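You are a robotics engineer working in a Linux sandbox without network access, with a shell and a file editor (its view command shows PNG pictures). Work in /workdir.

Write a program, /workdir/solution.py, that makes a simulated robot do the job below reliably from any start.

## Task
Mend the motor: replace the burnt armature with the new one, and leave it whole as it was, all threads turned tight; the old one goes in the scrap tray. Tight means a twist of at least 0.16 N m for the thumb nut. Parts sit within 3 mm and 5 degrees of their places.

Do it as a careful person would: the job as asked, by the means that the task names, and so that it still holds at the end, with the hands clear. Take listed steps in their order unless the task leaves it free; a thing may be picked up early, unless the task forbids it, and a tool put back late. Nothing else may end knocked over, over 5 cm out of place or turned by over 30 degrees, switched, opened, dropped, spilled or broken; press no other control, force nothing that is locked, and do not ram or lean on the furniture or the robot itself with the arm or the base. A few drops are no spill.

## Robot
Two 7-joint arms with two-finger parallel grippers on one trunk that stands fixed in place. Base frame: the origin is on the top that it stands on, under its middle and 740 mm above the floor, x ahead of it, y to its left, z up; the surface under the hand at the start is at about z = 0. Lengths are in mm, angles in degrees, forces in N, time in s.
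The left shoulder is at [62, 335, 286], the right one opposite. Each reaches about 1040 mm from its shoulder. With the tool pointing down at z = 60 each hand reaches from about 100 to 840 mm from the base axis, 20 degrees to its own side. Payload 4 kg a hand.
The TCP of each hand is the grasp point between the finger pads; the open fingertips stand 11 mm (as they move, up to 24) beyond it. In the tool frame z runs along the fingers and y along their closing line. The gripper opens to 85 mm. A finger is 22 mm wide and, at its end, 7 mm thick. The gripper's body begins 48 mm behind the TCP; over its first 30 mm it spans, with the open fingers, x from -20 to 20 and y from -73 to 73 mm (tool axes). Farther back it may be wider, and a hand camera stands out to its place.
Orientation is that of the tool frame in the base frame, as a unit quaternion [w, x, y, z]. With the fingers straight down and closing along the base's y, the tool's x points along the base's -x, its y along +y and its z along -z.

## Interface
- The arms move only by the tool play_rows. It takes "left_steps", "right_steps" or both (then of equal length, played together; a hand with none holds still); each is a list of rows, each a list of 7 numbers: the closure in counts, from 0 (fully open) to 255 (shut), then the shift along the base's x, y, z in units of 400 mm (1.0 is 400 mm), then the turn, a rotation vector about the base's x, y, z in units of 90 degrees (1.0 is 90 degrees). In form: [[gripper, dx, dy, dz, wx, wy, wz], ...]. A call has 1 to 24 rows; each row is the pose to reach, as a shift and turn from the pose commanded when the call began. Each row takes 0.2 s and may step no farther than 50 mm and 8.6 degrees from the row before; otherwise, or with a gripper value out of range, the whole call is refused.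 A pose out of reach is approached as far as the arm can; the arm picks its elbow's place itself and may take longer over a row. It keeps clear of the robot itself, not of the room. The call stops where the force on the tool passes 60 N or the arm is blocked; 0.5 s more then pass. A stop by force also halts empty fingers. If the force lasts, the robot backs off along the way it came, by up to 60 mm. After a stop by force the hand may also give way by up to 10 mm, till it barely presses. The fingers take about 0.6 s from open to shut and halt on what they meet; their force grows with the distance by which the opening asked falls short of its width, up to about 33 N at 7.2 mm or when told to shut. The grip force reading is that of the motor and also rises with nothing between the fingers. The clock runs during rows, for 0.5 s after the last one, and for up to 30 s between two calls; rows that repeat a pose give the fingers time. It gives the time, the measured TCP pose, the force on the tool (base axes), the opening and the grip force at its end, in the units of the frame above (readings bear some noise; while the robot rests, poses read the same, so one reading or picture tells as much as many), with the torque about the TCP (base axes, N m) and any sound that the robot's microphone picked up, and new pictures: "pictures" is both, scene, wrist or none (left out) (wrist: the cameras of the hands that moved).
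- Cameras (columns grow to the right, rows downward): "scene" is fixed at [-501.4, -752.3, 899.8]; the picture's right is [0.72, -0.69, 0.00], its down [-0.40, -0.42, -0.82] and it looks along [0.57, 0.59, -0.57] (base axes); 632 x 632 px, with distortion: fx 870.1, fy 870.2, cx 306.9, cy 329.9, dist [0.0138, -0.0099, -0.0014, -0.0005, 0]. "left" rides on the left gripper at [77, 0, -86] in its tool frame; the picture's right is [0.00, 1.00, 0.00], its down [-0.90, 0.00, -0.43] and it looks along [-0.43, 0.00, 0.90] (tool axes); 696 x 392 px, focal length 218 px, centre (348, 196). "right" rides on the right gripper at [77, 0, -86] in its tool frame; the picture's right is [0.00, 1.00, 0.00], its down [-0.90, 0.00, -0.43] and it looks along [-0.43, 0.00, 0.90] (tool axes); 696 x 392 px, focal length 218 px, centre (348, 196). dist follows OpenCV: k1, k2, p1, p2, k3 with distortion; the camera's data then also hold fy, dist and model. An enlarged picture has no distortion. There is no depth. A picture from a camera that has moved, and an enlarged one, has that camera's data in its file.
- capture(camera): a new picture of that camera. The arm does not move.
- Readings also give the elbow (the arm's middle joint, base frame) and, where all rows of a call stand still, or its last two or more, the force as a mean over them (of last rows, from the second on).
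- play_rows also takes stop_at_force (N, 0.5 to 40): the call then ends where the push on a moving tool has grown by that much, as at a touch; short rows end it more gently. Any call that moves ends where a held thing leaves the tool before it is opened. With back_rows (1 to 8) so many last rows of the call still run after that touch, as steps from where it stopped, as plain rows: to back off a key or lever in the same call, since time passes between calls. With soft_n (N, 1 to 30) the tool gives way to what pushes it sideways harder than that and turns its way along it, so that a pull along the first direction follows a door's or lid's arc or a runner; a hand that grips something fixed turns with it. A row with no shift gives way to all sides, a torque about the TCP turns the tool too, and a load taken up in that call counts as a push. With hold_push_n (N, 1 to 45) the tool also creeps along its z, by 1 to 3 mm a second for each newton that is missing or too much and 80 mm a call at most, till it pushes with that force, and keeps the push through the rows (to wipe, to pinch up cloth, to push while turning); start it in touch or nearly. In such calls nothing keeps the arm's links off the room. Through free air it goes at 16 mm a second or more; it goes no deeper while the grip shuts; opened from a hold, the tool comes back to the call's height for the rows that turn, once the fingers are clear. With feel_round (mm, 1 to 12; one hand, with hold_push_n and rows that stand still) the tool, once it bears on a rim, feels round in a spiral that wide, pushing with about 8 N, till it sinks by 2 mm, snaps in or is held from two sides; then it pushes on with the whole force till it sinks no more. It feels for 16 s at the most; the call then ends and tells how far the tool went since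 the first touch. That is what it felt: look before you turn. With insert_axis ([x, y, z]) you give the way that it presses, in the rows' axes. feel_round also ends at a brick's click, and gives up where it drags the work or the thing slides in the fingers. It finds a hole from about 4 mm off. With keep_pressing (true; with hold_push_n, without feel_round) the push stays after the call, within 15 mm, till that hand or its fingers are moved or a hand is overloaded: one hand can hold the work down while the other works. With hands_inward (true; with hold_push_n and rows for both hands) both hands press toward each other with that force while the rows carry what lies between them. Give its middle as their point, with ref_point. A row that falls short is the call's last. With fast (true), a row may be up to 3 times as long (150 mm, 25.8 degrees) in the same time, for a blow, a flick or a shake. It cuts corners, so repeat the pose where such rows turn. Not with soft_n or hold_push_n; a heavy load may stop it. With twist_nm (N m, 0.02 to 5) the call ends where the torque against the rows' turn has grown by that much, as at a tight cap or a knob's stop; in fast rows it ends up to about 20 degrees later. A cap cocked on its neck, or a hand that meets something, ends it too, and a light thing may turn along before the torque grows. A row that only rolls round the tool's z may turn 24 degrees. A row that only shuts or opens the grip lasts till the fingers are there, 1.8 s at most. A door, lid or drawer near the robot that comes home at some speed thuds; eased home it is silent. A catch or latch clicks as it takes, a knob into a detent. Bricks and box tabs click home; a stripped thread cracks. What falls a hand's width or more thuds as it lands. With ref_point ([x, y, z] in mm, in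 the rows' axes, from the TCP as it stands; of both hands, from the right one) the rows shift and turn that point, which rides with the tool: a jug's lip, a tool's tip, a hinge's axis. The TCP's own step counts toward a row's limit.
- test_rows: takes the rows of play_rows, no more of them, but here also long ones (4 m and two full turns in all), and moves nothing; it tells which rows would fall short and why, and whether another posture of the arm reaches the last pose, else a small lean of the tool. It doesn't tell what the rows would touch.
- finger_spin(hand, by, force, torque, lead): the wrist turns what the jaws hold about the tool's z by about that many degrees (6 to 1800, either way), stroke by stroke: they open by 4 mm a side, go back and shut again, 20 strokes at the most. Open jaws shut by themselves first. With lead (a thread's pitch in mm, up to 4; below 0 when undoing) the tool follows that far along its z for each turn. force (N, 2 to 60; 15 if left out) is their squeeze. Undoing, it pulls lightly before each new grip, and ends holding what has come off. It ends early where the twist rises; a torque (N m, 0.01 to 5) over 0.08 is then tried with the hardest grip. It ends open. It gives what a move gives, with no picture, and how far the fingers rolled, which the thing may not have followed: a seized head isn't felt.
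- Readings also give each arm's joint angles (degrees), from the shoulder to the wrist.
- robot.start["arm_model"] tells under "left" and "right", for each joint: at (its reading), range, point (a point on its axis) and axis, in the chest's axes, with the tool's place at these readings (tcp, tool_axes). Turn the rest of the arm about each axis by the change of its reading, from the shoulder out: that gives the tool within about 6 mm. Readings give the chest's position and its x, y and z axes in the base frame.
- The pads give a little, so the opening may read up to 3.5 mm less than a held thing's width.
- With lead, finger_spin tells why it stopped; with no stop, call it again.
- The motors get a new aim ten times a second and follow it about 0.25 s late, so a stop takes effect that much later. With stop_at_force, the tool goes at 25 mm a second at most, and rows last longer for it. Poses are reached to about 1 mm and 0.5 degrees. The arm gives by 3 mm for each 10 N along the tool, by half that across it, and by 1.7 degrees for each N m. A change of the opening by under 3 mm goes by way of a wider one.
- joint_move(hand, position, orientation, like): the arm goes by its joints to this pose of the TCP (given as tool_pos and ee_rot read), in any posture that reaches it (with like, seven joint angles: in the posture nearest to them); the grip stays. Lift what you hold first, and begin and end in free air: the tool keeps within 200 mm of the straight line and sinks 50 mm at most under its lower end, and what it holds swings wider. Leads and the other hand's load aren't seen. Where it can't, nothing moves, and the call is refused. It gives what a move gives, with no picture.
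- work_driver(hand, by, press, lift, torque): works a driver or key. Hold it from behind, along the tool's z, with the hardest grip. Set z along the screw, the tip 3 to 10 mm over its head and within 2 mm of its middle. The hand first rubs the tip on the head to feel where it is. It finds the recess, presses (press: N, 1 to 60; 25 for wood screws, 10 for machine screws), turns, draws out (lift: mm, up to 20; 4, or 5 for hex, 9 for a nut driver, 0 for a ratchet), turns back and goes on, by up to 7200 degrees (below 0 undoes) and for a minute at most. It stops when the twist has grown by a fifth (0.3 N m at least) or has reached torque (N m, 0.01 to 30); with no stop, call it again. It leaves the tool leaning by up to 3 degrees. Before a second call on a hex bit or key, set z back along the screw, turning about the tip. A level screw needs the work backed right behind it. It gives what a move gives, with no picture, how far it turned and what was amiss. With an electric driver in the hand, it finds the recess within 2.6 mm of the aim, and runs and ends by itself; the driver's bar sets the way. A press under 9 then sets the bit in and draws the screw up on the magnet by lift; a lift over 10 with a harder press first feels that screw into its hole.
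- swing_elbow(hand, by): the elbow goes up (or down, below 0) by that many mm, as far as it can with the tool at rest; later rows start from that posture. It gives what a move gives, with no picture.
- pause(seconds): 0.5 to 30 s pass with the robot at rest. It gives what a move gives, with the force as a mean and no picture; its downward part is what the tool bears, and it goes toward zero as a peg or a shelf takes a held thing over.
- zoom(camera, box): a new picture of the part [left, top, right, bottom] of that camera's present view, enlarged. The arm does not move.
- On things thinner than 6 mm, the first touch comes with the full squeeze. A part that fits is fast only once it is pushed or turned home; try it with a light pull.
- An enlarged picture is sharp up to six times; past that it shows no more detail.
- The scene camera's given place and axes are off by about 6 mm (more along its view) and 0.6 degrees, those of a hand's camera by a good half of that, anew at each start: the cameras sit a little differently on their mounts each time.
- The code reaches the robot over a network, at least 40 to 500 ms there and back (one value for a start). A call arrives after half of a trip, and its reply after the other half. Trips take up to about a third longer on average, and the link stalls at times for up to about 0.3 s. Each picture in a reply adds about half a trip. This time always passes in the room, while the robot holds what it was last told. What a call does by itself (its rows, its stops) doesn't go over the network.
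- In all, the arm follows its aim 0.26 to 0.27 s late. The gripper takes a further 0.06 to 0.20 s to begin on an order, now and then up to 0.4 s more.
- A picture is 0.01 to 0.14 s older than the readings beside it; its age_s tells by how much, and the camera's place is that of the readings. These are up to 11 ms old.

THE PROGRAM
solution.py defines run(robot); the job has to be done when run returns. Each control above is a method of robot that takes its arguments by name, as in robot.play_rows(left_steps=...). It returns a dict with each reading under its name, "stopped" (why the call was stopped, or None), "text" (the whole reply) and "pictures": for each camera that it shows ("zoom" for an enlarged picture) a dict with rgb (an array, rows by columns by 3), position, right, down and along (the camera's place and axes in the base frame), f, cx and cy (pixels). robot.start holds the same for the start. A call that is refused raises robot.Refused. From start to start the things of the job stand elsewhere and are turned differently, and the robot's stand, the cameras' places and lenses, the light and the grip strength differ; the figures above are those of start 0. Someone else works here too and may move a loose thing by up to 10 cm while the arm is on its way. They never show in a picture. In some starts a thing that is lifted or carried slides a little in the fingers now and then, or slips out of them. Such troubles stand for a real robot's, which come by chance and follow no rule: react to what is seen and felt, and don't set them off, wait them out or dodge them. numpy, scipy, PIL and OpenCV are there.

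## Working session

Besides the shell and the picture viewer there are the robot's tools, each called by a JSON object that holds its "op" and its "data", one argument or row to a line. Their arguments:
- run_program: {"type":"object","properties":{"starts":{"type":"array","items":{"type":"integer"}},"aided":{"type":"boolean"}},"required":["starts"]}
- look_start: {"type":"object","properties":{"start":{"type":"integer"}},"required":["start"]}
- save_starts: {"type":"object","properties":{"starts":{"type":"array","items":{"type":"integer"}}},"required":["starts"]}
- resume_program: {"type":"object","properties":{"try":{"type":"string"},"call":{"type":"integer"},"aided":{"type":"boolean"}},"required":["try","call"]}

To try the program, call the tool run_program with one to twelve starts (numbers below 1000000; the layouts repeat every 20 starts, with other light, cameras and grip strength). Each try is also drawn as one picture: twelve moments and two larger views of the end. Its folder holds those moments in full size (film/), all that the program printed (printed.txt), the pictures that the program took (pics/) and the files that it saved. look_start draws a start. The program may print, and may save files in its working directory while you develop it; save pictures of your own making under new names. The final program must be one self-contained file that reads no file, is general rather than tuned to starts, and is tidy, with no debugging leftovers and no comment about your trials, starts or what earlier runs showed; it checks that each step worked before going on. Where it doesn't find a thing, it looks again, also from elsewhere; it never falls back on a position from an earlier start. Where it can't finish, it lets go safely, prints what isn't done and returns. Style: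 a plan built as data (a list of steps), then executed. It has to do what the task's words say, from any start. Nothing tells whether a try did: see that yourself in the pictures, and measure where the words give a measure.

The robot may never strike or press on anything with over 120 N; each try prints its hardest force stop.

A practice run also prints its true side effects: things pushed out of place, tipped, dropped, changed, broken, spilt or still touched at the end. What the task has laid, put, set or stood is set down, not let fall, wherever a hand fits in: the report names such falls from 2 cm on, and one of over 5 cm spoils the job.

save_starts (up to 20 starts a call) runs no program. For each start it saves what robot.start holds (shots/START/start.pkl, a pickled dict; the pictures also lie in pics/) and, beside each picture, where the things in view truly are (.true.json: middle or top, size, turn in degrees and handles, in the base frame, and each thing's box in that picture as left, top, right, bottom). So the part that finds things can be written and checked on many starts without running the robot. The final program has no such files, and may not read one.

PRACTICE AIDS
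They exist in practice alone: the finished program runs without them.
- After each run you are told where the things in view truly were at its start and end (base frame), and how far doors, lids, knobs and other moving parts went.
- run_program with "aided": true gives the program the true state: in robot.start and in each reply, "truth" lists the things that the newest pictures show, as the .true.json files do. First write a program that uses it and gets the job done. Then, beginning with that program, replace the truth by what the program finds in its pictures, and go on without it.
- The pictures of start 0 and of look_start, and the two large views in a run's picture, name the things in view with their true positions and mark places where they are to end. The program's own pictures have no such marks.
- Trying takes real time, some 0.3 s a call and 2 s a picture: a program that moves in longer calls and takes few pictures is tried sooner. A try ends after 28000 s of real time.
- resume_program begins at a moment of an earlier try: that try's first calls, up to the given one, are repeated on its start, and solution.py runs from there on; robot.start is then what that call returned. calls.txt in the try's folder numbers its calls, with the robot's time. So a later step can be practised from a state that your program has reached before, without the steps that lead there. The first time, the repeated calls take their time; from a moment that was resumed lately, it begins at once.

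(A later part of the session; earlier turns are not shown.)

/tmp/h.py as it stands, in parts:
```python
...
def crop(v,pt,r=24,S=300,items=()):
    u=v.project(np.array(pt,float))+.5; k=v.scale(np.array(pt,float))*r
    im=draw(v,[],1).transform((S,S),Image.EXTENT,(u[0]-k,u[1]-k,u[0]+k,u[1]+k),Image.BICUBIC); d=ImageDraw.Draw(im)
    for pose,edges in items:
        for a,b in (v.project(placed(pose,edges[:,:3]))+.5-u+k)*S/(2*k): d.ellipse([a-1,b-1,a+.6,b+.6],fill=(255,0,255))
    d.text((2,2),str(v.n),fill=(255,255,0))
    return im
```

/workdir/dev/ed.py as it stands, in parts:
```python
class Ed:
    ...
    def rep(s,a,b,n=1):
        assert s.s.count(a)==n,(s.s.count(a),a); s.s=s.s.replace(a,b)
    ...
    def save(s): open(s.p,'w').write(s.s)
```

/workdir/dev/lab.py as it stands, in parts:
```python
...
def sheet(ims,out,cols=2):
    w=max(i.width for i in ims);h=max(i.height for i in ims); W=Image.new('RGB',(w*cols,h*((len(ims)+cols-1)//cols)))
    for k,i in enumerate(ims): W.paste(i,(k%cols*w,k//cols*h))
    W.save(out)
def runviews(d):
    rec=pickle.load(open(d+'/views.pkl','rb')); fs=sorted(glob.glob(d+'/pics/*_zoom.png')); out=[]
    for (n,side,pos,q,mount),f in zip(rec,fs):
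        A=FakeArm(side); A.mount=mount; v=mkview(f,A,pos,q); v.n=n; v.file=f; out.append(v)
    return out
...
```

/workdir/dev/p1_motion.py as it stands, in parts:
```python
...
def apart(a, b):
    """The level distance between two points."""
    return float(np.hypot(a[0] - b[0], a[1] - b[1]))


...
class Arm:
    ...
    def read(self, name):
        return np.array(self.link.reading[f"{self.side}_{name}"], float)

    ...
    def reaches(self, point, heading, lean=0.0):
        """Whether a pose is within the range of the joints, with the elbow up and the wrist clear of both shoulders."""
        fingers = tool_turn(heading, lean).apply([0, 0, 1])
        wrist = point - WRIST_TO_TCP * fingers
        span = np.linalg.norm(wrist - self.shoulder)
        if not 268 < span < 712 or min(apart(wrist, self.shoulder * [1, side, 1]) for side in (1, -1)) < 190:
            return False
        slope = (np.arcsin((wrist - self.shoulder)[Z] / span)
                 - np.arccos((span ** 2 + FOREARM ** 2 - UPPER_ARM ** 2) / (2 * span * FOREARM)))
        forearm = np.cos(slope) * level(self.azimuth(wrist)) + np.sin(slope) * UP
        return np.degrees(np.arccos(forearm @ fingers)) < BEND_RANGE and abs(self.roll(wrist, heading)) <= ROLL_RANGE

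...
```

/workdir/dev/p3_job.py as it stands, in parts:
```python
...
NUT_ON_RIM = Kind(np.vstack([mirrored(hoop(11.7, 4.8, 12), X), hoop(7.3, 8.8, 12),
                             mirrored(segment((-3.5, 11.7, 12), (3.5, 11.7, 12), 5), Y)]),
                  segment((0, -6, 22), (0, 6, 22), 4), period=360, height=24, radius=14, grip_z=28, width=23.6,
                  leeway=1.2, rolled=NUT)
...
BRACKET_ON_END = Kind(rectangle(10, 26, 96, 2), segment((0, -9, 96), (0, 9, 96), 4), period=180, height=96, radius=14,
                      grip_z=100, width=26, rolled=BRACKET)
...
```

```bash
cd /workdir && sed -n 421,900p dev/p3_job.py
```

```text
        _, heading, arm = self.best_grip(part, leans)
        if not arm:
            raise Setback(f"the {part.name} is out of reach")
        self.use(arm).rise(HOVER)
        arm.opening = part.kind.width + 16
        arm.travel(at_height(part.pose, HOVER), heading)
        self.sight(arm, part, 12)
        twist = wrap(part.pose[YAW] - arm.heading, 180) if part.kind.period else 0.0
        arm.go(at_height(part.pose, HOVER), turn=turned(twist) * arm.aim_turn)
        return arm

    def descend(self, arm, part, z):
        if arm.feel(z, 6.0, 4.0):
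            raise Setback(f"the hand met something at the {part.name}")

    def shut_on(self, arm, part):
        arm.grip(0)
        if abs(arm.gap - part.kind.width) > 3:
            raise Setback(f"the fingers closed to {arm.gap:.0f} mm on the {part.name}")

    def reach_round(self, part):
        """Brings open fingers down round a part, looking as they go. Returns their arm."""
        arm = self.approach(part)
        self.descend(arm, part, part.top[Z] + 32)
        arm.align(part.pose[:3], 1.5)
        self.sight(arm, part, 4)
        self.descend(arm, part, part.pose[Z] + part.kind.grip_z)
        self.sight(arm, part, 4)
        arm.align(part.pose[:3])
        arm.grip(part.kind.width + 4)
        return arm

    def take(self, part):
        """Grips a part where it rests, and lifts it. Returns the arm that holds it."""
        if part.kind is NUT:
            self.unscrew(part)
        if not part.holder:
            arm = self.reach_round(part)
            self.shut_on(arm, part)
            if not self.lift(arm, part, 15.0):
                raise Setback(f"the {part.name} sticks in the motor")
        return part.holder

    def lift(self, arm, part, pull):
        """Lifts the part that the fingers have shut on, unless the motor holds it with more than pull."""
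        start, in_motor = arm.aim, not part.on_bench
        part.holder, part.in_hand, part.below = arm, wrap(part.pose[YAW] - arm.heading), arm.pos[Z] - part.pose[Z]
        if in_motor and arm.feel(part.kind.entry + part.below + 6, pull, pull / 4):
            part.holder = None
            arm.go(start, 2)
            return False
        arm.rise(part.carry_z)
        self.check_hold(part)
        return True

    def check_hold(self, part):
        if part.holder.gap < part.kind.width - 5:
            raise Setback(f"the {part.name} has slipped out of the fingers")

    def carry(self, part, point, heading, lean=0.0):
        part.holder.travel(point, heading, lean)
        self.check_hold(part)

    def let_go(self, arm, part, pose):
        arm.grip(part.kind.width + 12)
        part.holder, part.pose = None, pose

    def set_down(self, part, spot):
        """Lowers a part from over the spot till it rests there, and lets go."""
        arm = part.holder
        arm.go(spot + (part.below + 20) * UP)
        self.check_hold(part)
        if not arm.feel(spot[Z] + part.below - 8, 3.0) or arm.pos[Z] > spot[Z] + part.below + 16:
            raise Setback(f"the {part.name} did not come to rest")
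        self.let_go(arm, part, pose_at(at_height(arm.pos, spot[Z]), arm.heading + part.in_hand))
        arm.rise(HOVER)

    def lay_aside(self, part):
        """Sets a part down on bare mat; one that has fallen over, where there is room to set it right."""
        if part.on_bench:
            return
        arm = self.take(part)
        leans, stand_off = (TIPPING, 90) if part.kind.rolled else ((0.0,), 50)
        for _ in range(5):
            spot = self.bench.free_spot(arm, part)
            heading = self.roomy_heading(arm, part, spot, arm.azimuth(spot) + SIDEWAYS, leans)
            self.carry(part, at_height(spot - stand_off * level(heading), part.carry_z), heading)
            if arm.look(spot, 100).shows_mat(grid(spot, (30, 30), 3, 0)).mean() > 0.95:
                self.carry(part, at_height(spot, part.carry_z), heading)
                return self.set_down(part, spot)
            self.bench.heights[self.bench.within(spot, 45)] = 120
        raise Setback("no bare place was found")

    def roll_over(self, part):
        """Takes a fallen part with the hand leaning one way, and sets it down with the hand leaning the other."""
        if self.best_grip(part, TIPPING)[0] > 2:
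            self.take(part)
            self.lay_aside(part)
        arm, kind = self.approach(part, TIPPING), part.kind
        backward = abs(wrap(part.pose[YAW] - arm.heading)) > 90
        before, after = (tool_turn(arm.heading, lean) for lean in (TIPPING[::-1] if backward else TIPPING))
        foot, beyond = pose_at(part.pose, arm.heading + 180 * backward + kind.swerve), [0, 0, 13]
        point = foot[:3] + kind.height / 2 * UP - before.apply(beyond)
        lowest = before.apply([[-PAD_HALF, 0, PAD_END], [PAD_HALF, 0, PAD_END]])[:, Z].min()
        arm.go(at_height(point, HOVER), turn=before)
        self.descend(arm, part, max(point[Z], foot[Z] - lowest + 2.5))
        part.lost = True
        self.shut_on(arm, part)
        arm.rise(110)
        arm.go(at_height(foot[:3] - after.apply(beyond), 110), turn=after)
        if not arm.feel(foot[Z] + 15, 3.0, 2.5):
            raise Setback(f"the {part.name} did not come to rest")
        self.let_go(arm, part, foot)
        arm.go(arm.aim - after.apply([0, 0, 40]), 10)
        arm.go(at_height(foot, HOVER), turn=tool_turn(arm.heading))
        part.kind = kind.rolled
        self.find(part)
        if part.kind is not kind.rolled:
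            raise Setback(f"the {part.name} did not stay as it was put")

    def seat(self, part):
        """Puts a part into its place in the motor; a nut comes to rest on the start of its thread."""
        if part.holder:
            self.lay_aside(part)
        while part.kind.rolled:
            self.roll_over(part)
        arm = self.take(part)
        kind = part.kind
        goal = pose_at(at_height(part.home, NUT_LOOSE if kind is NUT else part.home[Z]), part.home[YAW])
        heading = arm.azimuth(goal) if kind is NUT else goal[YAW] - (part.in_hand if kind.period else 0)
        if abs(arm.roll(goal, heading)) > (ROLL_RANGE if kind.period else 90):
            heading += 180
        part.pose = goal
        self.carry(part, at_height(goal, part.carry_z), heading)
        held = self.sight_in_hand(part)
        twist = turned(wrap(goal[YAW] - held[YAW], kind.period) if kind.period else 0)
        point = goal[:3] - twist.apply(held[:3] - arm.pos)
        arm.go(at_height(point, arm.aim[Z]), turn=twist * arm.aim_turn)
        arm.align(point, 1.5)
        if not arm.feel(kind.entry + part.below + 4, 4.0, 4.0):
            arm.align(point)
            arm.feel(point[Z] - 5, kind.push, 1.5 if kind is NUT else 3.0)
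        if arm.pos[Z] > point[Z] + 2.5:
            arm.play([(arm.opening, arm.aim, arm.aim_turn)] * 2, hold_push_n=8.0, feel_round=4.0)
        self.check_hold(part)
        if arm.pos[Z] > point[Z] + 2.5:
            raise Setback(f"the {part.name} did not go down to its seat")
        self.let_go(arm, part, goal)
        arm.rise(HOVER, 10)
        self.check_seat(arm, part)

    # The nuts

    def come_to_nut(self, nut, roll):
        """Brings the open fingers round a nut that is on its stud."""
        arm = self.use(self.right)
        arm.rise(HOVER)
        arm.opening = NUT_OPENING
        arm.travel(at_height(nut.home, HOVER), arm.azimuth(nut.home) + roll)
        self.sight(arm, nut, 5)
        arm.align(nut.home[:3], 1.5)
        self.descend(arm, nut, nut.pose[Z] + NUT.grip_z)
        arm.align(nut.home[:3])
        return arm

    def regrip(self, arm, nut, roll):
        """Opens the fingers, turns the wrist to roll and grips the nut anew."""
        rows = [(NUT_OPENING, arm.aim, arm.aim_turn), *arm.rolling(NUT_OPENING, roll)]
        if arm.play([*rows, (0, *rows[-1][1:])]) or abs(arm.gap - NUT.width) > 3:
            raise Setback(f"the fingers did not get hold of the {nut.name}")

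    def unscrew(self, nut):
        """Turns a nut off its thread, and lifts it off the stud."""
        if nut.holder or nut.on_bench:
            return
        arm = self.come_to_nut(nut, -STROKE)
        for _ in range(15):
            self.regrip(arm, nut, -STROKE)
            rise = min(STROKE_LEAD, NUT_LOOSE - nut.pose[Z])
            if arm.play(arm.rolling(0, STROKE, rise)):
                raise Setback(f"the {nut.name} would not turn")
            nut.pose = pose_at(at_height(nut.home, nut.pose[Z] + rise))
            if nut.pose[Z] > NUT_LOOSE - 1 and self.lift(arm, nut, 6.0):
                return
        raise Setback(f"the {nut.name} did not come off")

    def run_down(self, nut):
        """Turns a nut down its stud till it bears on the bracket."""
        arm = self.come_to_nut(nut, STROKE)
        for _ in range(14):
            self.regrip(arm, nut, STROKE)
            sink = min(STROKE_LEAD, nut.pose[Z] - NUT_SEAT)
            if arm.play(arm.rolling(0, -STROKE, -sink), twist_nm=0.15):
                nut.pose = nut.home
                return arm
            nut.pose = pose_at(at_height(nut.home, nut.pose[Z] - sink))
        raise Setback(f"the {nut.name} did not run down")

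    def tighten(self, nut):
        """Runs a nut down and turns it on in small steps, reading the twist after each."""
        if nut.holder or nut.on_bench:
            self.seat(nut)
        arm = self.run_down(nut)
        arm.grip(NUT_OPENING)
        arm.align(nut.home[:3], 0.8)
        self.regrip(arm, nut, 60)
        twists = [0.0]
        while np.mean(twists[-2:]) < TIGHT and (len(twists) < 12 or np.mean(twists[-6:]) < 0.19):
            if arm.roll(arm.aim, arm.heading) < -STROKE:
                raise Setback(f"the {nut.name} did not get tight")
            arm.play([(0, arm.aim, turned(-4) * arm.aim_turn)])
            twists.append(arm.read("torque")[Z])
        arm.grip(NUT_OPENING)
        arm.rise(HOVER)
        self.check_seat(arm, nut)

    # The burnt armature

    def way_into_tray(self, arm, lean):
        """Which way the burnt armature is to point when it lies, and where its tip is to stand."""
        bench, choices = self.bench, []
        obstacles = bench.obstacles(bench.burnt)
        for swing in (0, 180, -12, 12, 168, 192):
            for aside in (0, -8, 8):
                heading = bench.tray[YAW] + swing
                tip = placed(bench.tray, [0, aside, TRAY_FLOOR]) + 62 * level(heading)
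                points = [tipping_point(tip, heading, lean, tilt) for tilt in (lean, 55, 88)]
                if all(arm.reaches(point, heading, lean)
                       for point in (*points, at_height(points[0], bench.burnt.carry_z))):
                    cost = sum(crowding(obstacles, point, tool_turn(heading, lean), ARMATURE) for point in points)
                    cost += abs(aside) / 20 + abs(wrap(swing, 180)) / 25 + abs(arm.roll(points[0], heading)) / 200
                    choices.append((cost, heading, tip))
        if not choices:
            raise Setback("the tray is out of reach")
        return min(choices, key=lambda choice: choice[0])[1:]

    def lay_in_tray(self, part):
        """Stands an armature's tip on the floor of the tray, and lets it lie over in a light grip."""
        arm, lean = self.take(part), 22.0
        heading, tip = self.way_into_tray(arm, lean)
        start = tipping_point(tip, heading, lean, lean)
        self.carry(part, at_height(start, part.carry_z), heading, lean)
        for lift in (55, 18):
            self.check_tray(arm)
            arm.go(start + lift * UP)
        self.check_hold(part)
        self.check_tray(arm)
        if not arm.feel(start[Z] - 10, 2.5, 2.0):
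            raise Setback("the floor of the tray was not felt")
        slid = max(arm.pos[Z] - start[Z] - 1, 0)
        arm.grip(LIGHT_GRIP)
        arm.play([(arm.opening, tipping_point(tip, heading, lean, tilt) + slid * UP, arm.aim_turn)
                  for tilt in np.linspace(lean, 86, 24)], stop_at_force=8.0)
        self.let_go(arm, part, pose_at(placed(pose_at(pinch_point(tip, heading, 90), heading),
                                              [PINCH - CORE_MIDDLE, 0, -CORE_RADIUS]), heading))
        part.kind = LYING
        arm.withdraw(50)

    def lift_into_tray(self, part):
        """Takes an armature that has fallen over to the tray as it lies."""
        arm, tray = self.take(part), self.bench.tray
        heading = self.roomy_heading(arm, part, tray, tray[YAW] + np.array([0, 180]))
        self.carry(part, at_height(tray, part.carry_z), heading)
        self.check_tray(arm)
        self.set_down(part, at_height(tray, TRAY_FLOOR))

    def scrap(self, part):
        """Lays an armature in the tray, and looks whether it lies there."""
        def lies_in_tray():
            return part.kind is LYING and self.bench.in_tray(placed(part.pose, LYING.edges[:, :3])).all()

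        if not lies_in_tray():
            (self.lift_into_tray if part.kind is LYING else self.lay_in_tray)(part)
            self.find(part)
        if not lies_in_tray():
            raise Setback(f"the {part.name} does not lie in the tray")

    # The whole

    def back_off(self):
        """Fingers that carry nothing open, and the hands rise clear."""
        for arm in (self.right, self.left):
            part = self.bench.held_by(arm)
            if part and arm.gap < part.kind.width - 5:
                part.holder, part.lost = None, True
            if part and part.holder:
                arm.rise(part.carry_z, 10)
                continue
            if arm.opening < NUT_OPENING:
                arm.grip(max(arm.gap + 11, NUT_OPENING))
            arm.rise(HOVER, 10)

    def recover(self):
        self.back_off()
        for part in self.bench.parts:
            if part.lost:
                self.find(part)

    def clear(self):
        """Sets down what is still held, and takes the hands away."""
        self.back_off()
        for part in self.bench.parts:
            if part.holder:
                self.lay_aside(part)
        for arm in (self.right, self.left):
            arm.park()

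    def plan(self):
        bench = self.bench
        first, second = bench.nuts
        return [
            ("find the motor", self.find_motor),
            ("gauge the left camera", self.gauge, self.left),
            ("gauge the right camera", self.gauge, self.right),
            ("find the new armature", self.find, bench.new),
            ("unscrew the first nut", self.unscrew, first),
            ("lay the first nut aside", self.lay_aside, first),
            ("unscrew the second nut", self.unscrew, second),
            ("lay the second nut aside", self.lay_aside, second),
            ("lay the end bracket aside", self.lay_aside, bench.bracket),
            ("look at the new armature again", self.find, bench.new),
            ("look over the bench", self.survey),
            ("put the burnt armature in the tray", self.scrap, bench.burnt),
            ("put the new armature in", self.seat, bench.new),
            ("put the end bracket on", self.seat, bench.bracket),
            ("set the first nut on its stud", self.seat, first),
            ("tighten the first nut", self.tighten, first),
            ("set the second nut on its stud", self.seat, second),
            ("tighten the second nut", self.tighten, second),
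            ("take the hands away", self.clear),
        ]


def carry_out(robot, name, action, mend):
    """Tries a step till it works, mending in between. Tells whether it did."""
    for attempt in range(ATTEMPTS):
        try:
            if attempt:
                mend()
            action()
            return True
        except (Setback, robot.Refused) as trouble:
            print(f"{name}: {trouble}")
    return False


def run(robot):
    job = Job(robot)
    plan = job.plan()
    for number, (name, step, *arguments) in enumerate(plan):
        if not carry_out(robot, name, partial(step, *arguments), job.recover):
            carry_out(robot, "let go safely", job.clear, job.back_off)
            print("Not done:", "; ".join(entry[0] for entry in plan[number:]))
            return
    print("The motor is mended.")
```

```bash
cd /workdir && cat dev/hook.py && cat dev/t_slip.py && cat dev/h.py && cat dev/lab.py && cat dev/s.sh dev/ed.py && ls runs | tail -30 && nproc
```

```text
# ---- dev hook ----
import pickle as _pk, sys as _sys, functools as _ft
_LOG = open("log.txt", "w"); _ST = {"n": 0, "t": 0, "views": [], "truth": {}}
def _log(*a):
    print("%4d %6.1f" % (_ST["n"], _ST["t"]), *a, file=_LOG, flush=True)
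def _r(a, k=1): return np.round(np.asarray(a, float), k).tolist()
_call0 = Link.call
_NAMES = ("thumb nut", "end bracket", "burnt armature", "new armature", "scrap tray", "motor leaflet")
def _call(self, control, **k):
    r = _call0(self, control, **k); _ST["n"] += 1; _ST["t"] = r.get("time", _ST["t"])
    side = k.get("hand") or k.get("camera") or ("left" if "left_steps" in k else "right")
    if control != "zoom":
        g = lambda n: r.get(f"{side}_{n}")
        ex = [l[:170] for l in r["text"].split("\n") if l and not l.startswith(("left_", "right_", "chest", "time", "stopped")) and "allow a turn" not in l]
        _log("   ", control[:5], side[0], len(k.get(side + "_steps", [])), {a: b for a, b in k.items() if a in ("stop_at_force", "twist_nm", "feel_round", "hold_push_n")} or "", g("tool_pos"), "F", g("contact_force"), "T", g("torque"), "gap", g("finger_gap"), g("gripper_force"), "J", _r(g("joint angles"), 0), (r["stopped"] or "")[:90], ex or "")
    for t in r.get("truth", []) or []:
        if t["name"] in _NAMES and "centre" in t:
            _log("        T", t["name"], t["centre"], t["yaw"], t["tilt"])
    return r
Link.call = _call
_view0 = View.__init__
def _view(self, picture, arm):
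    _view0(self, picture, arm)
    _ST["views"].append((_ST["n"], arm.side, arm.pos, arm.turn.as_quat(), arm.mount.copy())); _pk.dump(_ST["views"], open("views.pkl", "wb"))
    _log("    view", len(_ST["views"]) - 1)
View.__init__ = _view
def _wrapf(name):
    f = globals()[name]
    def g(*a, **k):
        r = f(*a, **k)
        if _sys._getframe(1).f_code.co_name not in ("<genexpr>", "fit_mount"): _log("   >", name, [_r(x, 2) for x in r if x is not None])
        return r
    globals()[name] = g
for _n in ("search", "search_heights", "refine", "fit_mount"): _wrapf(_n)
def _wrapm(name):
    f = getattr(Job, name)
    @_ft.wraps(f)
    def g(self, *a, **k):
        _log("==", name, [getattr(x, "name", getattr(x, "side", "")) for x in a])
        try: return f(self, *a, **k)
        except Exception as e:
            _log("!!", name, repr(e)); raise
    setattr(Job, name, g)
for _n, _f in list(vars(Job).items()):
    if callable(_f) and not isinstance(_f, staticmethod) and _n not in ("__init__", "use", "outlooks", "surveys", "guesses", "plan", "grips", "check_hold", "regrip"): _wrapm(_n)
_KN = {v: k for k, v in globals().items() if isinstance(v, Kind)}
_find0 = Job.find
def _find(self, part):
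    _find0(self, part); _log("   found", part.name, _KN[part.kind], _r(part.pose))
Job.find = _find
def _save_state(job):
    b = job.bench
    _pk.dump({"arms": {a.side: {k: v for k, v in vars(a).items() if k != "link"} for a in (job.left, job.right)},
              "bench": {k: getattr(b, k) for k in ("heights", "motor", "tray")},
              "parts": [{**{k: v for k, v in vars(p).items() if k not in ("kinds", "tint")}, "kind": _KN[p.kind], "holder": p.holder and p.holder.side} for p in b.parts]},
             open("state_%d.pkl" % _ST["n"], "wb"))
def _load_state(robot, f):
    st = _pk.load(open(f, "rb")); job = Job.__new__(Job); job.link = Link(robot); job.bench = Bench()
    for side, d in st["arms"].items():
        a = Arm.__new__(Arm); vars(a).update(d); a.link = job.link; setattr(job, side, a)
    vars(job.bench).update(st["bench"])
    if job.bench.heights.shape != job.bench.cells.shape[:2]: job.bench.heights = np.zeros(job.bench.cells.shape[:2])
    for p, d in zip(job.bench.parts, st["parts"]):
        vars(p).update(d); p.kind = globals()[d["kind"]]; p.holder = d["holder"] and getattr(job, d["holder"])
    job.link.call("pause", seconds=0.5)
    return job
_carry0 = carry_out
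def carry_out(robot, name, action, mend):
    _log("#### STEP", name)
    if getattr(mend, "__self__", None) is not None and _ST["n"]: _save_state(mend.__self__)
    return _carry0(robot, name, action, mend)
def _truth(job, name, near=None, cams=("right", "scene")):
    tr = [t for c in cams for t in job.link.call("capture", camera=c).get("truth", []) if name in t["name"] and "centre" in t]
    if near is not None: tr.sort(key=lambda t: apart(t["centre"], near))
    return tr and (tr[0]["centre"], tr[0]["yaw"], tr[0]["tilt"])

import random as _rnd
_SL = {"at": None, "done": set(), "rng": None, "what": ""}
_lift0 = Job.lift
def _lift(self, arm, part, pull):
    if _SL["rng"] is None: _SL["rng"] = _rnd.Random(str(self.link.robot.start["left_tool_pos"]))
    key = (part.name, part.pose[Z] > 10)
    if key not in _SL["done"] and _SL["rng"].random() < _P:
        _SL["at"] = _ST["t"] + _SL["rng"].uniform(1.0, 4.0); _SL["what"] = key; _SL["part"] = part
    return _lift0(self, arm, part, pull)
Job.lift = _lift
_P = 0.6
_play0 = Arm.play
def _play(self, poses, **o):
    if _SL["at"] is not None and _SL["part"].holder is not self and _SL["part"].holder is None: _SL["at"] = None
    if _SL["at"] is not None and _SL["part"].holder is self and poses[0][0] == 0:
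        t, before = _ST["t"] + 0.4, self.aim
        for i, (g, p, q) in enumerate(poses[:24]):
            t += max(0.2, np.linalg.norm(p - before) / 25 if "stop_at_force" in o else 0); before = p
            if t > _SL["at"]:
                poses = list(poses) + [poses[-1]] * max(0, i + 5 - len(poses))
                poses = [(_SL["part"].kind.width + 9 if i <= k < i + 3 else g, p, q) for k, (g, p, q) in enumerate(poses)]
                _SL["at"] = None; _SL["done"].add(_SL["what"])
                _log("## SLIP", _SL["what"], _r(p))
                try: return _play0(self, poses, **o)
                finally:
                    self.opening = 0
                    self.link.robot.pause(seconds=1.0)
                    tr = self.link.robot.capture(camera=self.side).get("truth", []) + self.link.robot.capture(camera="scene").get("truth", [])
                    nm = _SL["what"][0].split()[-1] if "nut" in _SL["what"][0] else _SL["what"][0]
                    print("SLIP", _SL["what"], _r(p, 0), sorted({(tuple(int(v) for v in t["centre"]), t["tilt"]) for t in tr if nm in t["name"] and "centre" in t}))
    return _play0(self, poses, **o)
Arm.play = _play
import sys,re; sys.path.insert(0,'/workdir/dev')
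from lab import *
def cands(run,pt,after):
    out=[]
    for v in runviews('/workdir/runs/'+run):
        if v.n<after: continue
        u=v.project(np.array(pt,float)); h,w=v.rgb.shape[:2]
        if 30<u[0]<w-30 and 30<u[1]<h-30: out.append((v.scale(np.array(pt,float)),v))
    return [v for s,v in sorted(out,key=lambda t:-t[0])]
def crop(v,pt,r=24,S=300,items=()):
    u=v.project(np.array(pt,float))+.5; k=v.scale(np.array(pt,float))*r
    im=draw(v,[],1).transform((S,S),Image.EXTENT,(u[0]-k,u[1]-k,u[0]+k,u[1]+k),Image.BICUBIC); d=ImageDraw.Draw(im)
    for pose,edges in items:
        for a,b in (v.project(placed(pose,edges[:,:3]))+.5-u+k)*S/(2*k): d.ellipse([a-1,b-1,a+.6,b+.6],fill=(255,0,255))
    d.text((2,2),str(v.n),fill=(255,255,0))
    return im
import json,glob,pickle,sys,os
import numpy as np
from PIL import Image, ImageDraw
src=''.join(open('/workdir/dev/'+f).read() for f in ('p1_motion.py','p2_vision.py','p3_job.py') if os.path.exists('/workdir/dev/'+f))
exec(compile(src,'/workdir/solution.py','exec'),globals())
NOMINAL=np.r_[77,0,-86,Rotation.from_matrix(np.array([[0,1,0],[-0.9026,0,-0.4305],[-0.4305,0,0.9026]]).T).as_rotvec(degrees=True)]
class FakeArm:
    def __init__(s,side='right'): s.side=side; s.mount=NOMINAL.copy()
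def mkview(f,arm,pos=None,quat=None):
    p=loadpic(f)
    if pos is None:
        arm.turn=Rotation.from_matrix(np.array([p[k] for k in('right','down','along')]).T)*Rotation.from_rotvec(NOMINAL[3:],degrees=True).inv()
        arm.pos=np.array(p['position'])-arm.turn.apply(NOMINAL[:3])
    else: arm.pos,arm.turn=np.array(pos),Rotation.from_quat(quat)
    return View(p,arm)
def loadpic(f):
    j=json.load(open(f[:-4]+'.json')); j['rgb']=np.array(Image.open(f).convert('RGB')); return j
def draw(view,items,scale=1):
    im=Image.fromarray(np.clip(view.rgb,0,255).astype(np.uint8)); im=im.resize((int(im.width*scale),int(im.height*scale)),Image.LANCZOS); d=ImageDraw.Draw(im)
    for pose,edges in items:
        for u,v in (view.project(placed(pose,edges[:,:3]))+0.5)*scale: d.ellipse([u-1.2,v-1.2,u+.7,v+.7],fill=(255,0,255))
    return im
def sheet(ims,out,cols=2):
    w=max(i.width for i in ims);h=max(i.height for i in ims); W=Image.new('RGB',(w*cols,h*((len(ims)+cols-1)//cols)))
    for k,i in enumerate(ims): W.paste(i,(k%cols*w,k//cols*h))
    W.save(out)
def runviews(d):
    rec=pickle.load(open(d+'/views.pkl','rb')); fs=sorted(glob.glob(d+'/pics/*_zoom.png')); out=[]
    for (n,side,pos,q,mount),f in zip(rec,fs):
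        A=FakeArm(side); A.mount=mount; v=mkview(f,A,pos,q); v.n=n; v.file=f; out.append(v)
    return out
np.set_printoptions(precision=2,suppress=True,linewidth=170)
def truth(s):
    out={}
    for f in sorted(glob.glob(f'/workdir/shots/{s%20}/pics/*.true.json')):
        j=json.load(open(f))
        for t in (j if isinstance(j,list) else j.get('things',j)): out.setdefault(t['name'],t)
    return out
def scatter(sets,xl,yl,title,S=220):
    im=Image.new('RGB',(S,S),'white'); d=ImageDraw.Draw(im)
    fx=lambda x:(x-xl[0])/(xl[1]-xl[0])*S; fy=lambda y:S-(y-yl[0])/(yl[1]-yl[0])*S
    for g in np.arange(-2,2,.2): d.line([fx(g),0,fx(g),S],fill=(0,0,0) if abs(g)<1e-6 else (215,215,215)); d.line([0,fy(g),S,fy(g)],fill=(0,0,0) if abs(g)<1e-6 else (215,215,215))
    for x,y,c in sets:
        for a,b in zip(x,y):
            if np.isfinite(a+b): d.point((fx(a),fy(b)),fill=c)
    d.text((2,2),title,fill=(0,0,255)); d.rectangle([0,0,S-1,S-1],outline=(0,0,0)); return im
#!/bin/bash
# s.sh run from to truth-regex : compact log
W=220 /workdir/dev/show.sh $1 $2 $3 "$4" | sed -E 's/ J \[[^]]*\]//; s/ T \[[^]]*\]//' | awk '{ if ($0 ~ / T (new|thumb|end|burnt|scrap|motor)/) { k=$5 $6 $7 $8 $9 $10; if (k in seen) next; seen[k]=1 }; print }' | grep -vE "== (take|reach_round|approach|back_off) " | awk '{ if ($0 ~ /!!/) { if (e) next; e=1 } else e=0; print }' | cut -c1-${C:-150}
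class Ed:
    def __init__(s,p): s.p='/workdir/dev/'+p; s.s=open(s.p).read()
    def rep(s,a,b,n=1):
        assert s.s.count(a)==n,(s.s.count(a),a); s.s=s.s.replace(a,b)
    def between(s,a,b,new):
        i=s.s.index(a); j=s.s.index(b,i); s.s=s.s[:i]+new+s.s[j:]
    def save(s): open(s.p,'w').write(s.s)
025_start42
026_start60
026_start62
026_start64
026_start65
026_start66
026_start67
026_start68
026_start71
027_start40
027_start42
027_start66
027_start69
028_start72
028_start73
029_start73
030_start73
031_start73
032_start73
033_start73
034_start73
035_start73
036_start74
036_start75
036_start76
036_start77
036_start78
036_start79
036_start80
036_start81
2
```

```bash
cd /workdir && python3 - <<'E'
import sys; sys.path.insert(0,'dev')
from ed import Ed
e=Ed('p1_motion.py')
e.rep('''        if not 268 < span < 712 or min(apart(wrist, self.shoulder * [1, side, 1]) for side in (1, -1)) < 190:
''','''        if not 268 < span < 712 or apart(wrist, self.shoulder) < 190 or apart(wrist, self.shoulder * [1, -1, 1]) < 150:
''')
e.save()
E
for r in 036_start74 036_start78 036_start79 036_start75; do echo "=== $r"; cat runs/$r/printed.txt | cut -c1-170; grep -nE "found|> refine" runs/$r/log.txt | grep -B5 found | tail -40 | cut -c1-130; done
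```

```text
=== 036_start74
SLIP ('first nut', np.True_) [200.0, -47.0, 175.0] [((200, -46, 145), 0), ((200, 26, 139), 0)]
unscrew the first nut: the first nut has slipped out of the fingers
SLIP ('second nut', np.True_) [200.0, 26.0, 172.0] [((200, 26, 145), 0), ((319, 189, 7), 0)]
SLIP ('end bracket', np.True_) [200.0, -11.0, 187.0] [((102, -29, 7), 0)]
lay the end bracket aside: the end bracket has slipped out of the fingers
SLIP ('end bracket', np.False_) [140.0, -25.0, 187.0] [((106, -19, 7), 0)]
put the end bracket on: the end bracket has slipped out of the fingers
put the end bracket on: what the right hand held has slipped out
set the first nut on its stud: what the right hand held has slipped out
SLIP ('first nut', np.False_) [326.0, 187.0, 167.0] [((345, -270, 7), 0), ((367, 195, 7), 180)]
set the first nut on its stud: the first nut has slipped out of the fingers
set the first nut on its stud: the first nut is not where it was
set the first nut on its stud: the first nut is not where it was
set the first nut on its stud: the first nut is not where it was
set the first nut on its stud: the first nut is not where it was
Not done: set the first nut on its stud; tighten the first nut; set the second nut on its stud; tighten the second nut; take the hands away
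2323: 275  742.0    > refine [[106.04, -17.96, 0.0, 60.16], 0.77]
2325: 275  742.0    > refine [[116.07, -17.81, 0.0, -119.77], 0.44]
2327: 275  742.0    > refine [[102.1, -25.22, 0.0, 150.16], 0.57]
2328: 275  742.0    found end bracket BRACKET [106.2, -18.1, 0.0, 60.2]
--
2408: 283  757.2    > refine [[105.37, -18.9, 0.0, 60.25], 0.91]
2490: 292  769.1    > refine [[108.16, -18.04, 0.0, 58.9], 0.96]
2492: 292  769.1    > refine [[107.99, -17.89, 0.0, 58.9], 0.75]
2494: 292  769.1    > refine [[115.47, -21.87, 0.0, 238.91], 0.44]
2496: 292  769.1    > refine [[102.33, -25.34, 0.0, -31.24], 0.5]
2497: 292  769.1    found end bracket BRACKET [108.2, -18.0, 0.0, 58.9]
--
2793: 324  833.9    > refine [[318.92, 189.12, 0.0, 209.68], 0.94]
2813: 326  836.2    > refine [[319.12, 189.15, 0.0, 209.68], 0.9]
2887: 334  847.5    > refine [[326.45, 188.8, 0.0, 209.68], 0.88]
2889: 334  847.5    > refine [[326.38, 189.14, 0.0, 209.68], 0.32]
2891: 334  847.5    > refine [[329.07, 182.47, 0.0, 281.2], 0.48]
2892: 334  847.5    found first nut NUT [326.5, 188.8, 0.0, 209.7]
--
3050: 350  877.4    > refine [[331.51, 184.99, 0.0, 209.68], 0.0]
3052: 350  877.4    > refine [[324.75, 179.19, 0.0, 333.41], 0.05]
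3138: 360  902.4    > refine [[258.6, 185.8, 0.0, 281.68], 0.29]
3140: 360  902.4    > refine [[259.01, 185.49, 0.0, 281.68], 0.28]
3142: 360  902.4    > refine [[254.31, 187.07, 0.0, 108.14], 0.65]
3143: 360  902.4    found first nut NUT_ON_RIM [254.3, 187.1, 0.0, 108.1]
3169: 362  905.1    > refine [[251.6, 187.7, 0.0, 104.96], 0.32]
3212: 366  910.3    > refine [[258.14, 185.41, 0.0, 108.14], 0.31]
3214: 366  910.3    > refine [[258.54, 185.39, 0.0, 108.14], 0.29]
3216: 366  910.3    > refine [[253.73, 186.96, 0.0, 107.96], 0.6]
3217: 366  910.3    found first nut NUT_ON_RIM [253.7, 187.0, 0.0, 108.0]
3243: 368  913.1    > refine [[253.28, 182.49, 0.0, 104.92], 0.32]
3286: 372  918.1    > refine [[258.01, 185.75, 0.0, 107.96], 0.37]
3288: 372  918.1    > refine [[258.65, 185.37, 0.0, 107.96], 0.28]
3290: 372  918.1    > refine [[253.71, 186.89, 0.0, 108.18], 0.65]
3291: 372  918.1    found first nut NUT_ON_RIM [253.7, 186.9, 0.0, 108.2]
3317: 374  920.9    > refine [[252.06, 188.2, 0.0, 112.13], 0.38]
3352: 377  925.0    > refine [[258.76, 184.75, 0.0, 108.18], 0.29]
3354: 377  925.0    > refine [[259.0, 184.8, 0.0, 108.18], 0.31]
3356: 377  925.0    > refine [[254.24, 186.5, 0.0, 108.72], 0.65]
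3357: 377  925.0    found first nut NUT_ON_RIM [254.2, 186.5, 0.0, 108.7]
=== 036_start78
SLIP ('first nut', np.True_) [200.0, -96.0, 190.0] [((190, -189, 15), 180), ((200, -24, 139), 0)]
unscrew the first nut: the first nut has slipped out of the fingers
SLIP ('second nut', np.True_) [200.0, -24.0, 178.0] [((190, -189, 15), 180), ((200, -24, 145), 0)]
SLIP ('end bracket', np.True_) [199.0, -60.0, 167.0] [((200, -60, 129), 0)]
lay the end bracket aside: the end bracket has slipped out of the fingers
SLIP ('end bracket', np.False_) [350.0, -309.0, 164.0] [((347, -310, 7), 0)]
put the end bracket on: the end bracket has slipped out of the fingers
set the first nut on its stud: the first nut is out of reach
set the first nut on its stud: the first nut is out of reach
set the first nut on its stud: the first nut is out of reach
set the first nut on its stud: the first nut is out of reach
set the first nut on its stud: the first nut is out of reach
set the first nut on its stud: the first nut is out of reach
Not done: set the first nut on its stud; tighten the first nut; set the second nut on its stud; tighten the second nut; take the hands away
363:  45  118.3    > refine [[291.53, -124.44, 0.0, 0.0], 0.87]
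365:  45  118.3    > refine [[286.03, -131.91, 0.0, 48.11], 0.3]
366:  45  118.3    found new armature ARMATURE [291.5, -124.4, 0.0, 0.0]
388:  47  123.4    > refine [[199.84, -95.57, 132.0, 90.05], 0.75]
638:  77  241.2    > refine [[204.32, -88.25, 138.0, 0.0], 0.5]
723:  87  266.6    > refine [[188.05, -190.88, 0.0, 0.0], 0.42]
725:  87  266.6    > refine [[187.91, -191.78, 0.0, 0.0], 0.81]
727:  87  266.6    > refine [[185.31, -192.06, 0.0, -162.91], 0.55]
728:  87  266.6    found first nut NUT_FLIPPED [187.9, -191.8, 0.0, 0.0]
753:  89  271.6    > refine [[200.16, -23.3, 132.0, 90.05], 0.94]
1047: 123  407.7    > refine [[199.92, -60.16, 122.0, 90.11], 0.83]
1075: 126  411.3    > refine [[199.99, -59.94, 122.0, 90.07], 0.76]
1095: 128  413.9    > refine [[199.32, -59.92, 122.0, 90.07], 0.8]
1186: 138  431.2    > refine [[200.04, -59.64, 122.0, 89.04], 0.8]
1187: 138  431.2    found end bracket BRACKET [200.0, -59.6, 122.0, 89.0]
1211: 140  433.7    > refine [[199.52, -59.81, 122.0, 89.18], 0.87]
1239: 143  437.3    > refine [[199.85, -60.15, 122.0, 89.37], 0.76]
1259: 145  439.8    > refine [[199.92, -60.11, 122.0, 89.31], 0.78]
1395: 161  474.5    > refine [[291.34, -124.86, 0.0, 0.0], 0.88]
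1397: 161  474.5    > refine [[283.67, -131.51, 0.0, 52.64], 0.31]
1398: 161  474.5    found new armature ARMATURE [291.3, -124.9, 0.0, 0.0]
1487: 171  493.8    > refine [[200.14, -60.16, 16.0, 90.05], 0.97]
1515: 174  497.3    > refine [[199.93, -60.0, 16.0, 90.05], 0.8]
1535: 176  500.6    > refine [[200.11, -59.56, 16.0, 90.05], 0.78]
1717: 197  542.4    > refine [[213.59, 76.2, 4.0, -8.07], 0.77]
1718: 197  542.4    found burnt armature LYING [213.6, 76.2, 4.0, -8.1]
--
1994: 226  603.0    > refine [[349.77, -309.11, 0.0, 258.83], 0.88]
2071: 235  621.8    > refine [[347.24, -309.73, 0.0, 259.28], 0.95]
2073: 235  621.8    > refine [[348.09, -309.56, 0.0, 259.34], 0.66]
2075: 235  621.8    > refine [[359.86, -313.1, 0.0, 259.32], 0.67]
2077: 235  621.8    > refine [[353.03, -303.65, 0.0, 169.23], 0.38]
2078: 235  621.8    found end bracket BRACKET [347.2, -309.7, 0.0, 259.3]
=== 036_start79
SLIP ('first nut', np.True_) [200.0, 4.0, 190.0] [((200, 4, 145), 0), ((200, 76, 139), 0)]
unscrew the first nut: the first nut has slipped out of the fingers
SLIP ('second nut', np.True_) [199.0, 75.0, 178.0] [((200, 76, 145), 0), ((306, -65, 7), 0)]
unscrew the second nut: the second nut has slipped out of the fingers
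SLIP ('end bracket', np.True_) [196.0, 91.0, 187.0] [((-49, 101, 7), 180)]
lay the end bracket aside: the end bracket has slipped out of the fingers
SLIP ('burnt armature', np.True_) [200.0, 41.0, 180.0] [((200, 40, 75), 0)]
put the burnt armature in the tray: the burnt armature has slipped out of the fingers
SLIP ('new armature', np.False_) [145.0, -97.0, 274.0] [((174, -43, 17), 90)]
put the new armature in: the new armature has slipped out of the fingers
put the new armature in: the new armature is not where it was
put the new armature in: the new armature did not stay as it was put
put the end bracket on: the end bracket is not where it was
put the end bracket on: the end bracket is not where it was
put the end bracket on: the end bracket is not where it was
put the end bracket on: the end bracket is not where it was
put the end bracket on: the end bracket is not where it was
put the end bracket on: the end bracket is not where it was
Not done: put the end bracket on; set the first nut on its stud; tighten the first nut; set the second nut on its stud; tighten the second nut; take the hands away
3367: 380  860.1    > refine [[364.5, -171.03, 0.0, 101.22], 0.77]
3368: 380  860.1    found new armature LYING [364.5, -171.0, 0.0, 101.2]
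--
3434: 386  871.9    > refine [[363.99, -170.53, 0.0, 100.73], 0.84]
3454: 388  874.6    > refine [[364.0, -170.95, 0.0, 100.9], 0.81]
3595: 404  904.8    > refine [[351.23, -309.56, 0.0, -70.9], 0.77]
3709: 418  939.9    > refine [[351.52, -309.65, 0.0, 289.1], 0.9]
3711: 418  939.9    > refine [[341.58, -308.99, 0.0, 390.35], 0.2]
3712: 418  939.9    found new armature ARMATURE [351.5, -309.7, 0.0, 289.1]
--
4069: 454 1017.1    > refine [[271.67, 70.69, 4.0, -15.52], 0.55]
4095: 457 1019.5    > refine [[296.1, 140.72, 4.0, 74.6], 0.21]
4097: 457 1019.5    > refine [[296.6, 140.8, 4.0, 75.15], 0.26]
4099: 457 1019.5    > refine [[287.51, 144.16, 4.0, 74.27], 0.48]
4101: 457 1019.5    > refine [[293.2, 151.51, 4.0, -15.13], 0.78]
4102: 457 1019.5    found end bracket BRACKET_ON_END [293.2, 151.5, 4.0, -15.1]
4128: 459 1023.4    > refine [[304.2, 148.51, 4.0, -16.17], 0.38]
4163: 462 1028.1    > refine [[301.16, 138.77, 4.0, -92.75], 0.14]
4165: 462 1028.1    > refine [[296.12, 139.27, 4.0, 74.55], 0.19]
4167: 462 1028.1    > refine [[288.61, 143.03, 4.0, 72.7], 0.32]
4169: 462 1028.1    > refine [[296.19, 159.11, 4.0, -15.77], 0.72]
4170: 462 1028.1    found end bracket BRACKET_ON_END [296.2, 159.1, 4.0, -15.8]
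4196: 464 1032.0    > refine [[306.6, 155.97, 4.0, -14.52], 0.32]
4239: 468 1037.6    > refine [[300.83, 150.64, 4.0, -105.72], 0.11]
4241: 468 1037.6    > refine [[298.63, 147.65, 4.0, -105.26], 0.18]
4243: 468 1037.6    > refine [[289.07, 147.79, 4.0, 73.64], 0.35]
4245: 468 1037.6    > refine [[295.73, 159.38, 4.0, -15.58], 0.62]
4246: 468 1037.6    found end bracket BRACKET_ON_END [295.7, 159.4, 4.0, -15.6]
4272: 470 1041.5    > refine [[304.2, 151.89, 4.0, -16.13], 0.38]
4307: 473 1046.1    > refine [[300.53, 148.04, 4.0, -105.69], 0.1]
4309: 473 1046.1    > refine [[299.02, 147.85, 4.0, -105.71], 0.22]
4311: 473 1046.1    > refine [[291.04, 151.45, 4.0, 72.8], 0.29]
4313: 473 1046.1    > refine [[296.61, 159.96, 4.0, -15.62], 0.68]
4314: 473 1046.1    found end bracket BRACKET_ON_END [296.6, 160.0, 4.0, -15.6]
4340: 475 1050.0    > refine [[305.03, 151.85, 4.0, -16.05], 0.38]
4383: 479 1055.7    > refine [[304.82, 149.26, 4.0, -96.58], 0.12]
4385: 479 1055.7    > refine [[298.93, 148.58, 4.0, -104.71], 0.12]
4387: 479 1055.7    > refine [[291.59, 154.47, 4.0, 72.91], 0.23]
4389: 479 1055.7    > refine [[293.27, 149.98, 4.0, -15.44], 0.75]
4390: 479 1055.7    found end bracket BRACKET_ON_END [293.3, 150.0, 4.0, -15.4]
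=== 036_start75
SLIP ('first nut', np.True_) [200.0, 4.0, 190.0] [((200, 4, 145), 0), ((200, 76, 139), 0)]
unscrew the first nut: the first nut has slipped out of the fingers
SLIP ('new armature', np.False_) [306.0, -115.0, 274.0] [((284, -39, 17), 90)]
put the new armature in: the new armature has slipped out of the fingers
put the new armature in: the hand met something at the new armature
put the new armature in: the hand met something at the new armature
put the new armature in: the hand met something at the new armature
put the new armature in: the hand met something at the new armature
put the new armature in: the hand met something at the new armature
Not done: put the new armature in; put the end bracket on; set the first nut on its stud; tighten the first nut; set the second nut on its stud; tighten the second nut; t
364:  45  113.5    > refine [[306.96, -122.26, 0.0, 0.0], 0.88]
366:  45  113.5    > refine [[298.15, -127.45, 0.0, 57.64], 0.34]
367:  45  113.5    found new armature ARMATURE [307.0, -122.3, 0.0, 0.0]
389:  47  118.1    > refine [[199.51, 4.23, 132.0, 90.14], 0.96]
632:  76  242.1    > refine [[199.54, 4.8, 138.5, 0.0], 0.94]
633:  76  242.1    found first nut NUT [199.5, 4.8, 138.5, 0.0]
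--
1157: 136  434.0    > refine [[200.14, 40.63, 122.0, 90.22], 0.84]
1185: 139  437.3    > refine [[199.68, 40.04, 122.0, 90.27], 0.72]
1205: 141  439.6    > refine [[200.01, 39.96, 122.0, 90.2], 0.78]
1327: 155  462.7    > refine [[306.8, -122.59, 0.0, 0.0], 0.88]
1329: 155  462.7    > refine [[297.91, -127.54, 0.0, 57.32], 0.34]
1330: 155  462.7    found new armature ARMATURE [306.8, -122.6, 0.0, 0.0]
1421: 165  482.1    > refine [[200.22, 40.22, 16.0, 90.14], 0.88]
1449: 168  485.4    > refine [[200.39, 40.1, 16.0, 90.14], 0.85]
1469: 170  488.5    > refine [[200.23, 40.67, 16.0, 90.14], 0.82]
1667: 193  526.6    > refine [[362.29, 32.78, 4.0, 91.54], 0.77]
1668: 193  526.6    found burnt armature LYING [362.3, 32.8, 4.0, 91.5]
--
1721: 198  533.4    > refine [[307.39, -122.81, 0.0, 0.0], 0.9]
1741: 200  536.5    > refine [[307.86, -122.73, 0.0, 0.0], 0.88]
1856: 213  554.6    > refine [[208.96, 51.61, 16.0, 90.14], 0.27]
1940: 223  580.6    > refine [[299.68, -48.69, 0.0, -77.86], 0.37]
1942: 223  580.6    > refine [[286.22, -46.17, 0.0, -77.52], 0.82]
1943: 223  580.6    found new armature LYING [286.2, -46.2, 0.0, -77.5]
```

```bash
cd /workdir && sed -n 3052,3145p runs/036_start74/log.txt | grep -E "search|refine|T (scrap|thumb)" | cut -c1-130 | awk '!s[$4 $5 $6 $7 $8 $9]++' | head -30; cat > /tmp/a.py <<'E'
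exec(open('/workdir/dev/h.py').read())
vs=runviews('/workdir/runs/036_start74')
ims=[]
for v in vs:
    if v.n in (360,362):
        ims.append(crop(v,(254.3,187.1,12),30,400,[(np.array([254.3,187.1,0,108.1]),NUT_ON_RIM.edges)]))
vs=runviews('/workdir/runs/036_start79')
for v in vs:
    if v.n in (457,):
        ims.append(crop(v,(293.2,151.5,100),30,400,[(np.array([293.2,151.5,4,-15.1]),BRACKET_ON_END.edges)]))
sheet(ims,'/tmp/a.png',3)
E
python3 /tmp/a.py
```

```text
 350  877.4    > refine [[324.75, 179.19, 0.0, 333.41], 0.05]
 351  879.4         T thumb nut [345.0, -270.0, 7.0] -62.0 0
 351  879.4         T thumb nut [367.0, 195.0, 7.0] 23.0 180
 351  879.4         T scrap tray [199.0, 126.0, 14.0] -73.0 0
 358  891.4    > search [[202.0, 124.0, 0.0, 16.0], 0.8]
 358  891.4    > search [[203.0, 306.0, 0.0, 209.68], 0.3]
 358  891.4    > search [[255.5, 189.0, 0.0, 209.68], 0.27]
 358  891.4    > search [[201.5, 304.5, 0.0, 209.68], 0.29]
 358  891.4    > search [[284.0, 304.5, 0.0, 209.68], 0.28]
 358  891.4    > search [[252.5, 190.5, 0.0, 281.68], 0.4]
 358  891.4    > search [[197.0, 297.0, 0.0, 278.68], 0.37]
 360  902.4    > search [[259.0, 185.5, 0.0, 281.68], 0.23]
 360  902.4    > refine [[258.6, 185.8, 0.0, 281.68], 0.29]
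 360  902.4    > search [[259.0, 185.5, 0.0, 281.68], 0.25]
 360  902.4    > refine [[259.01, 185.49, 0.0, 281.68], 0.28]
 360  902.4    > search [[254.5, 187.5, 0.0, 103.18], 0.39]
 360  902.4    > refine [[254.31, 187.07, 0.0, 108.14], 0.65]
```

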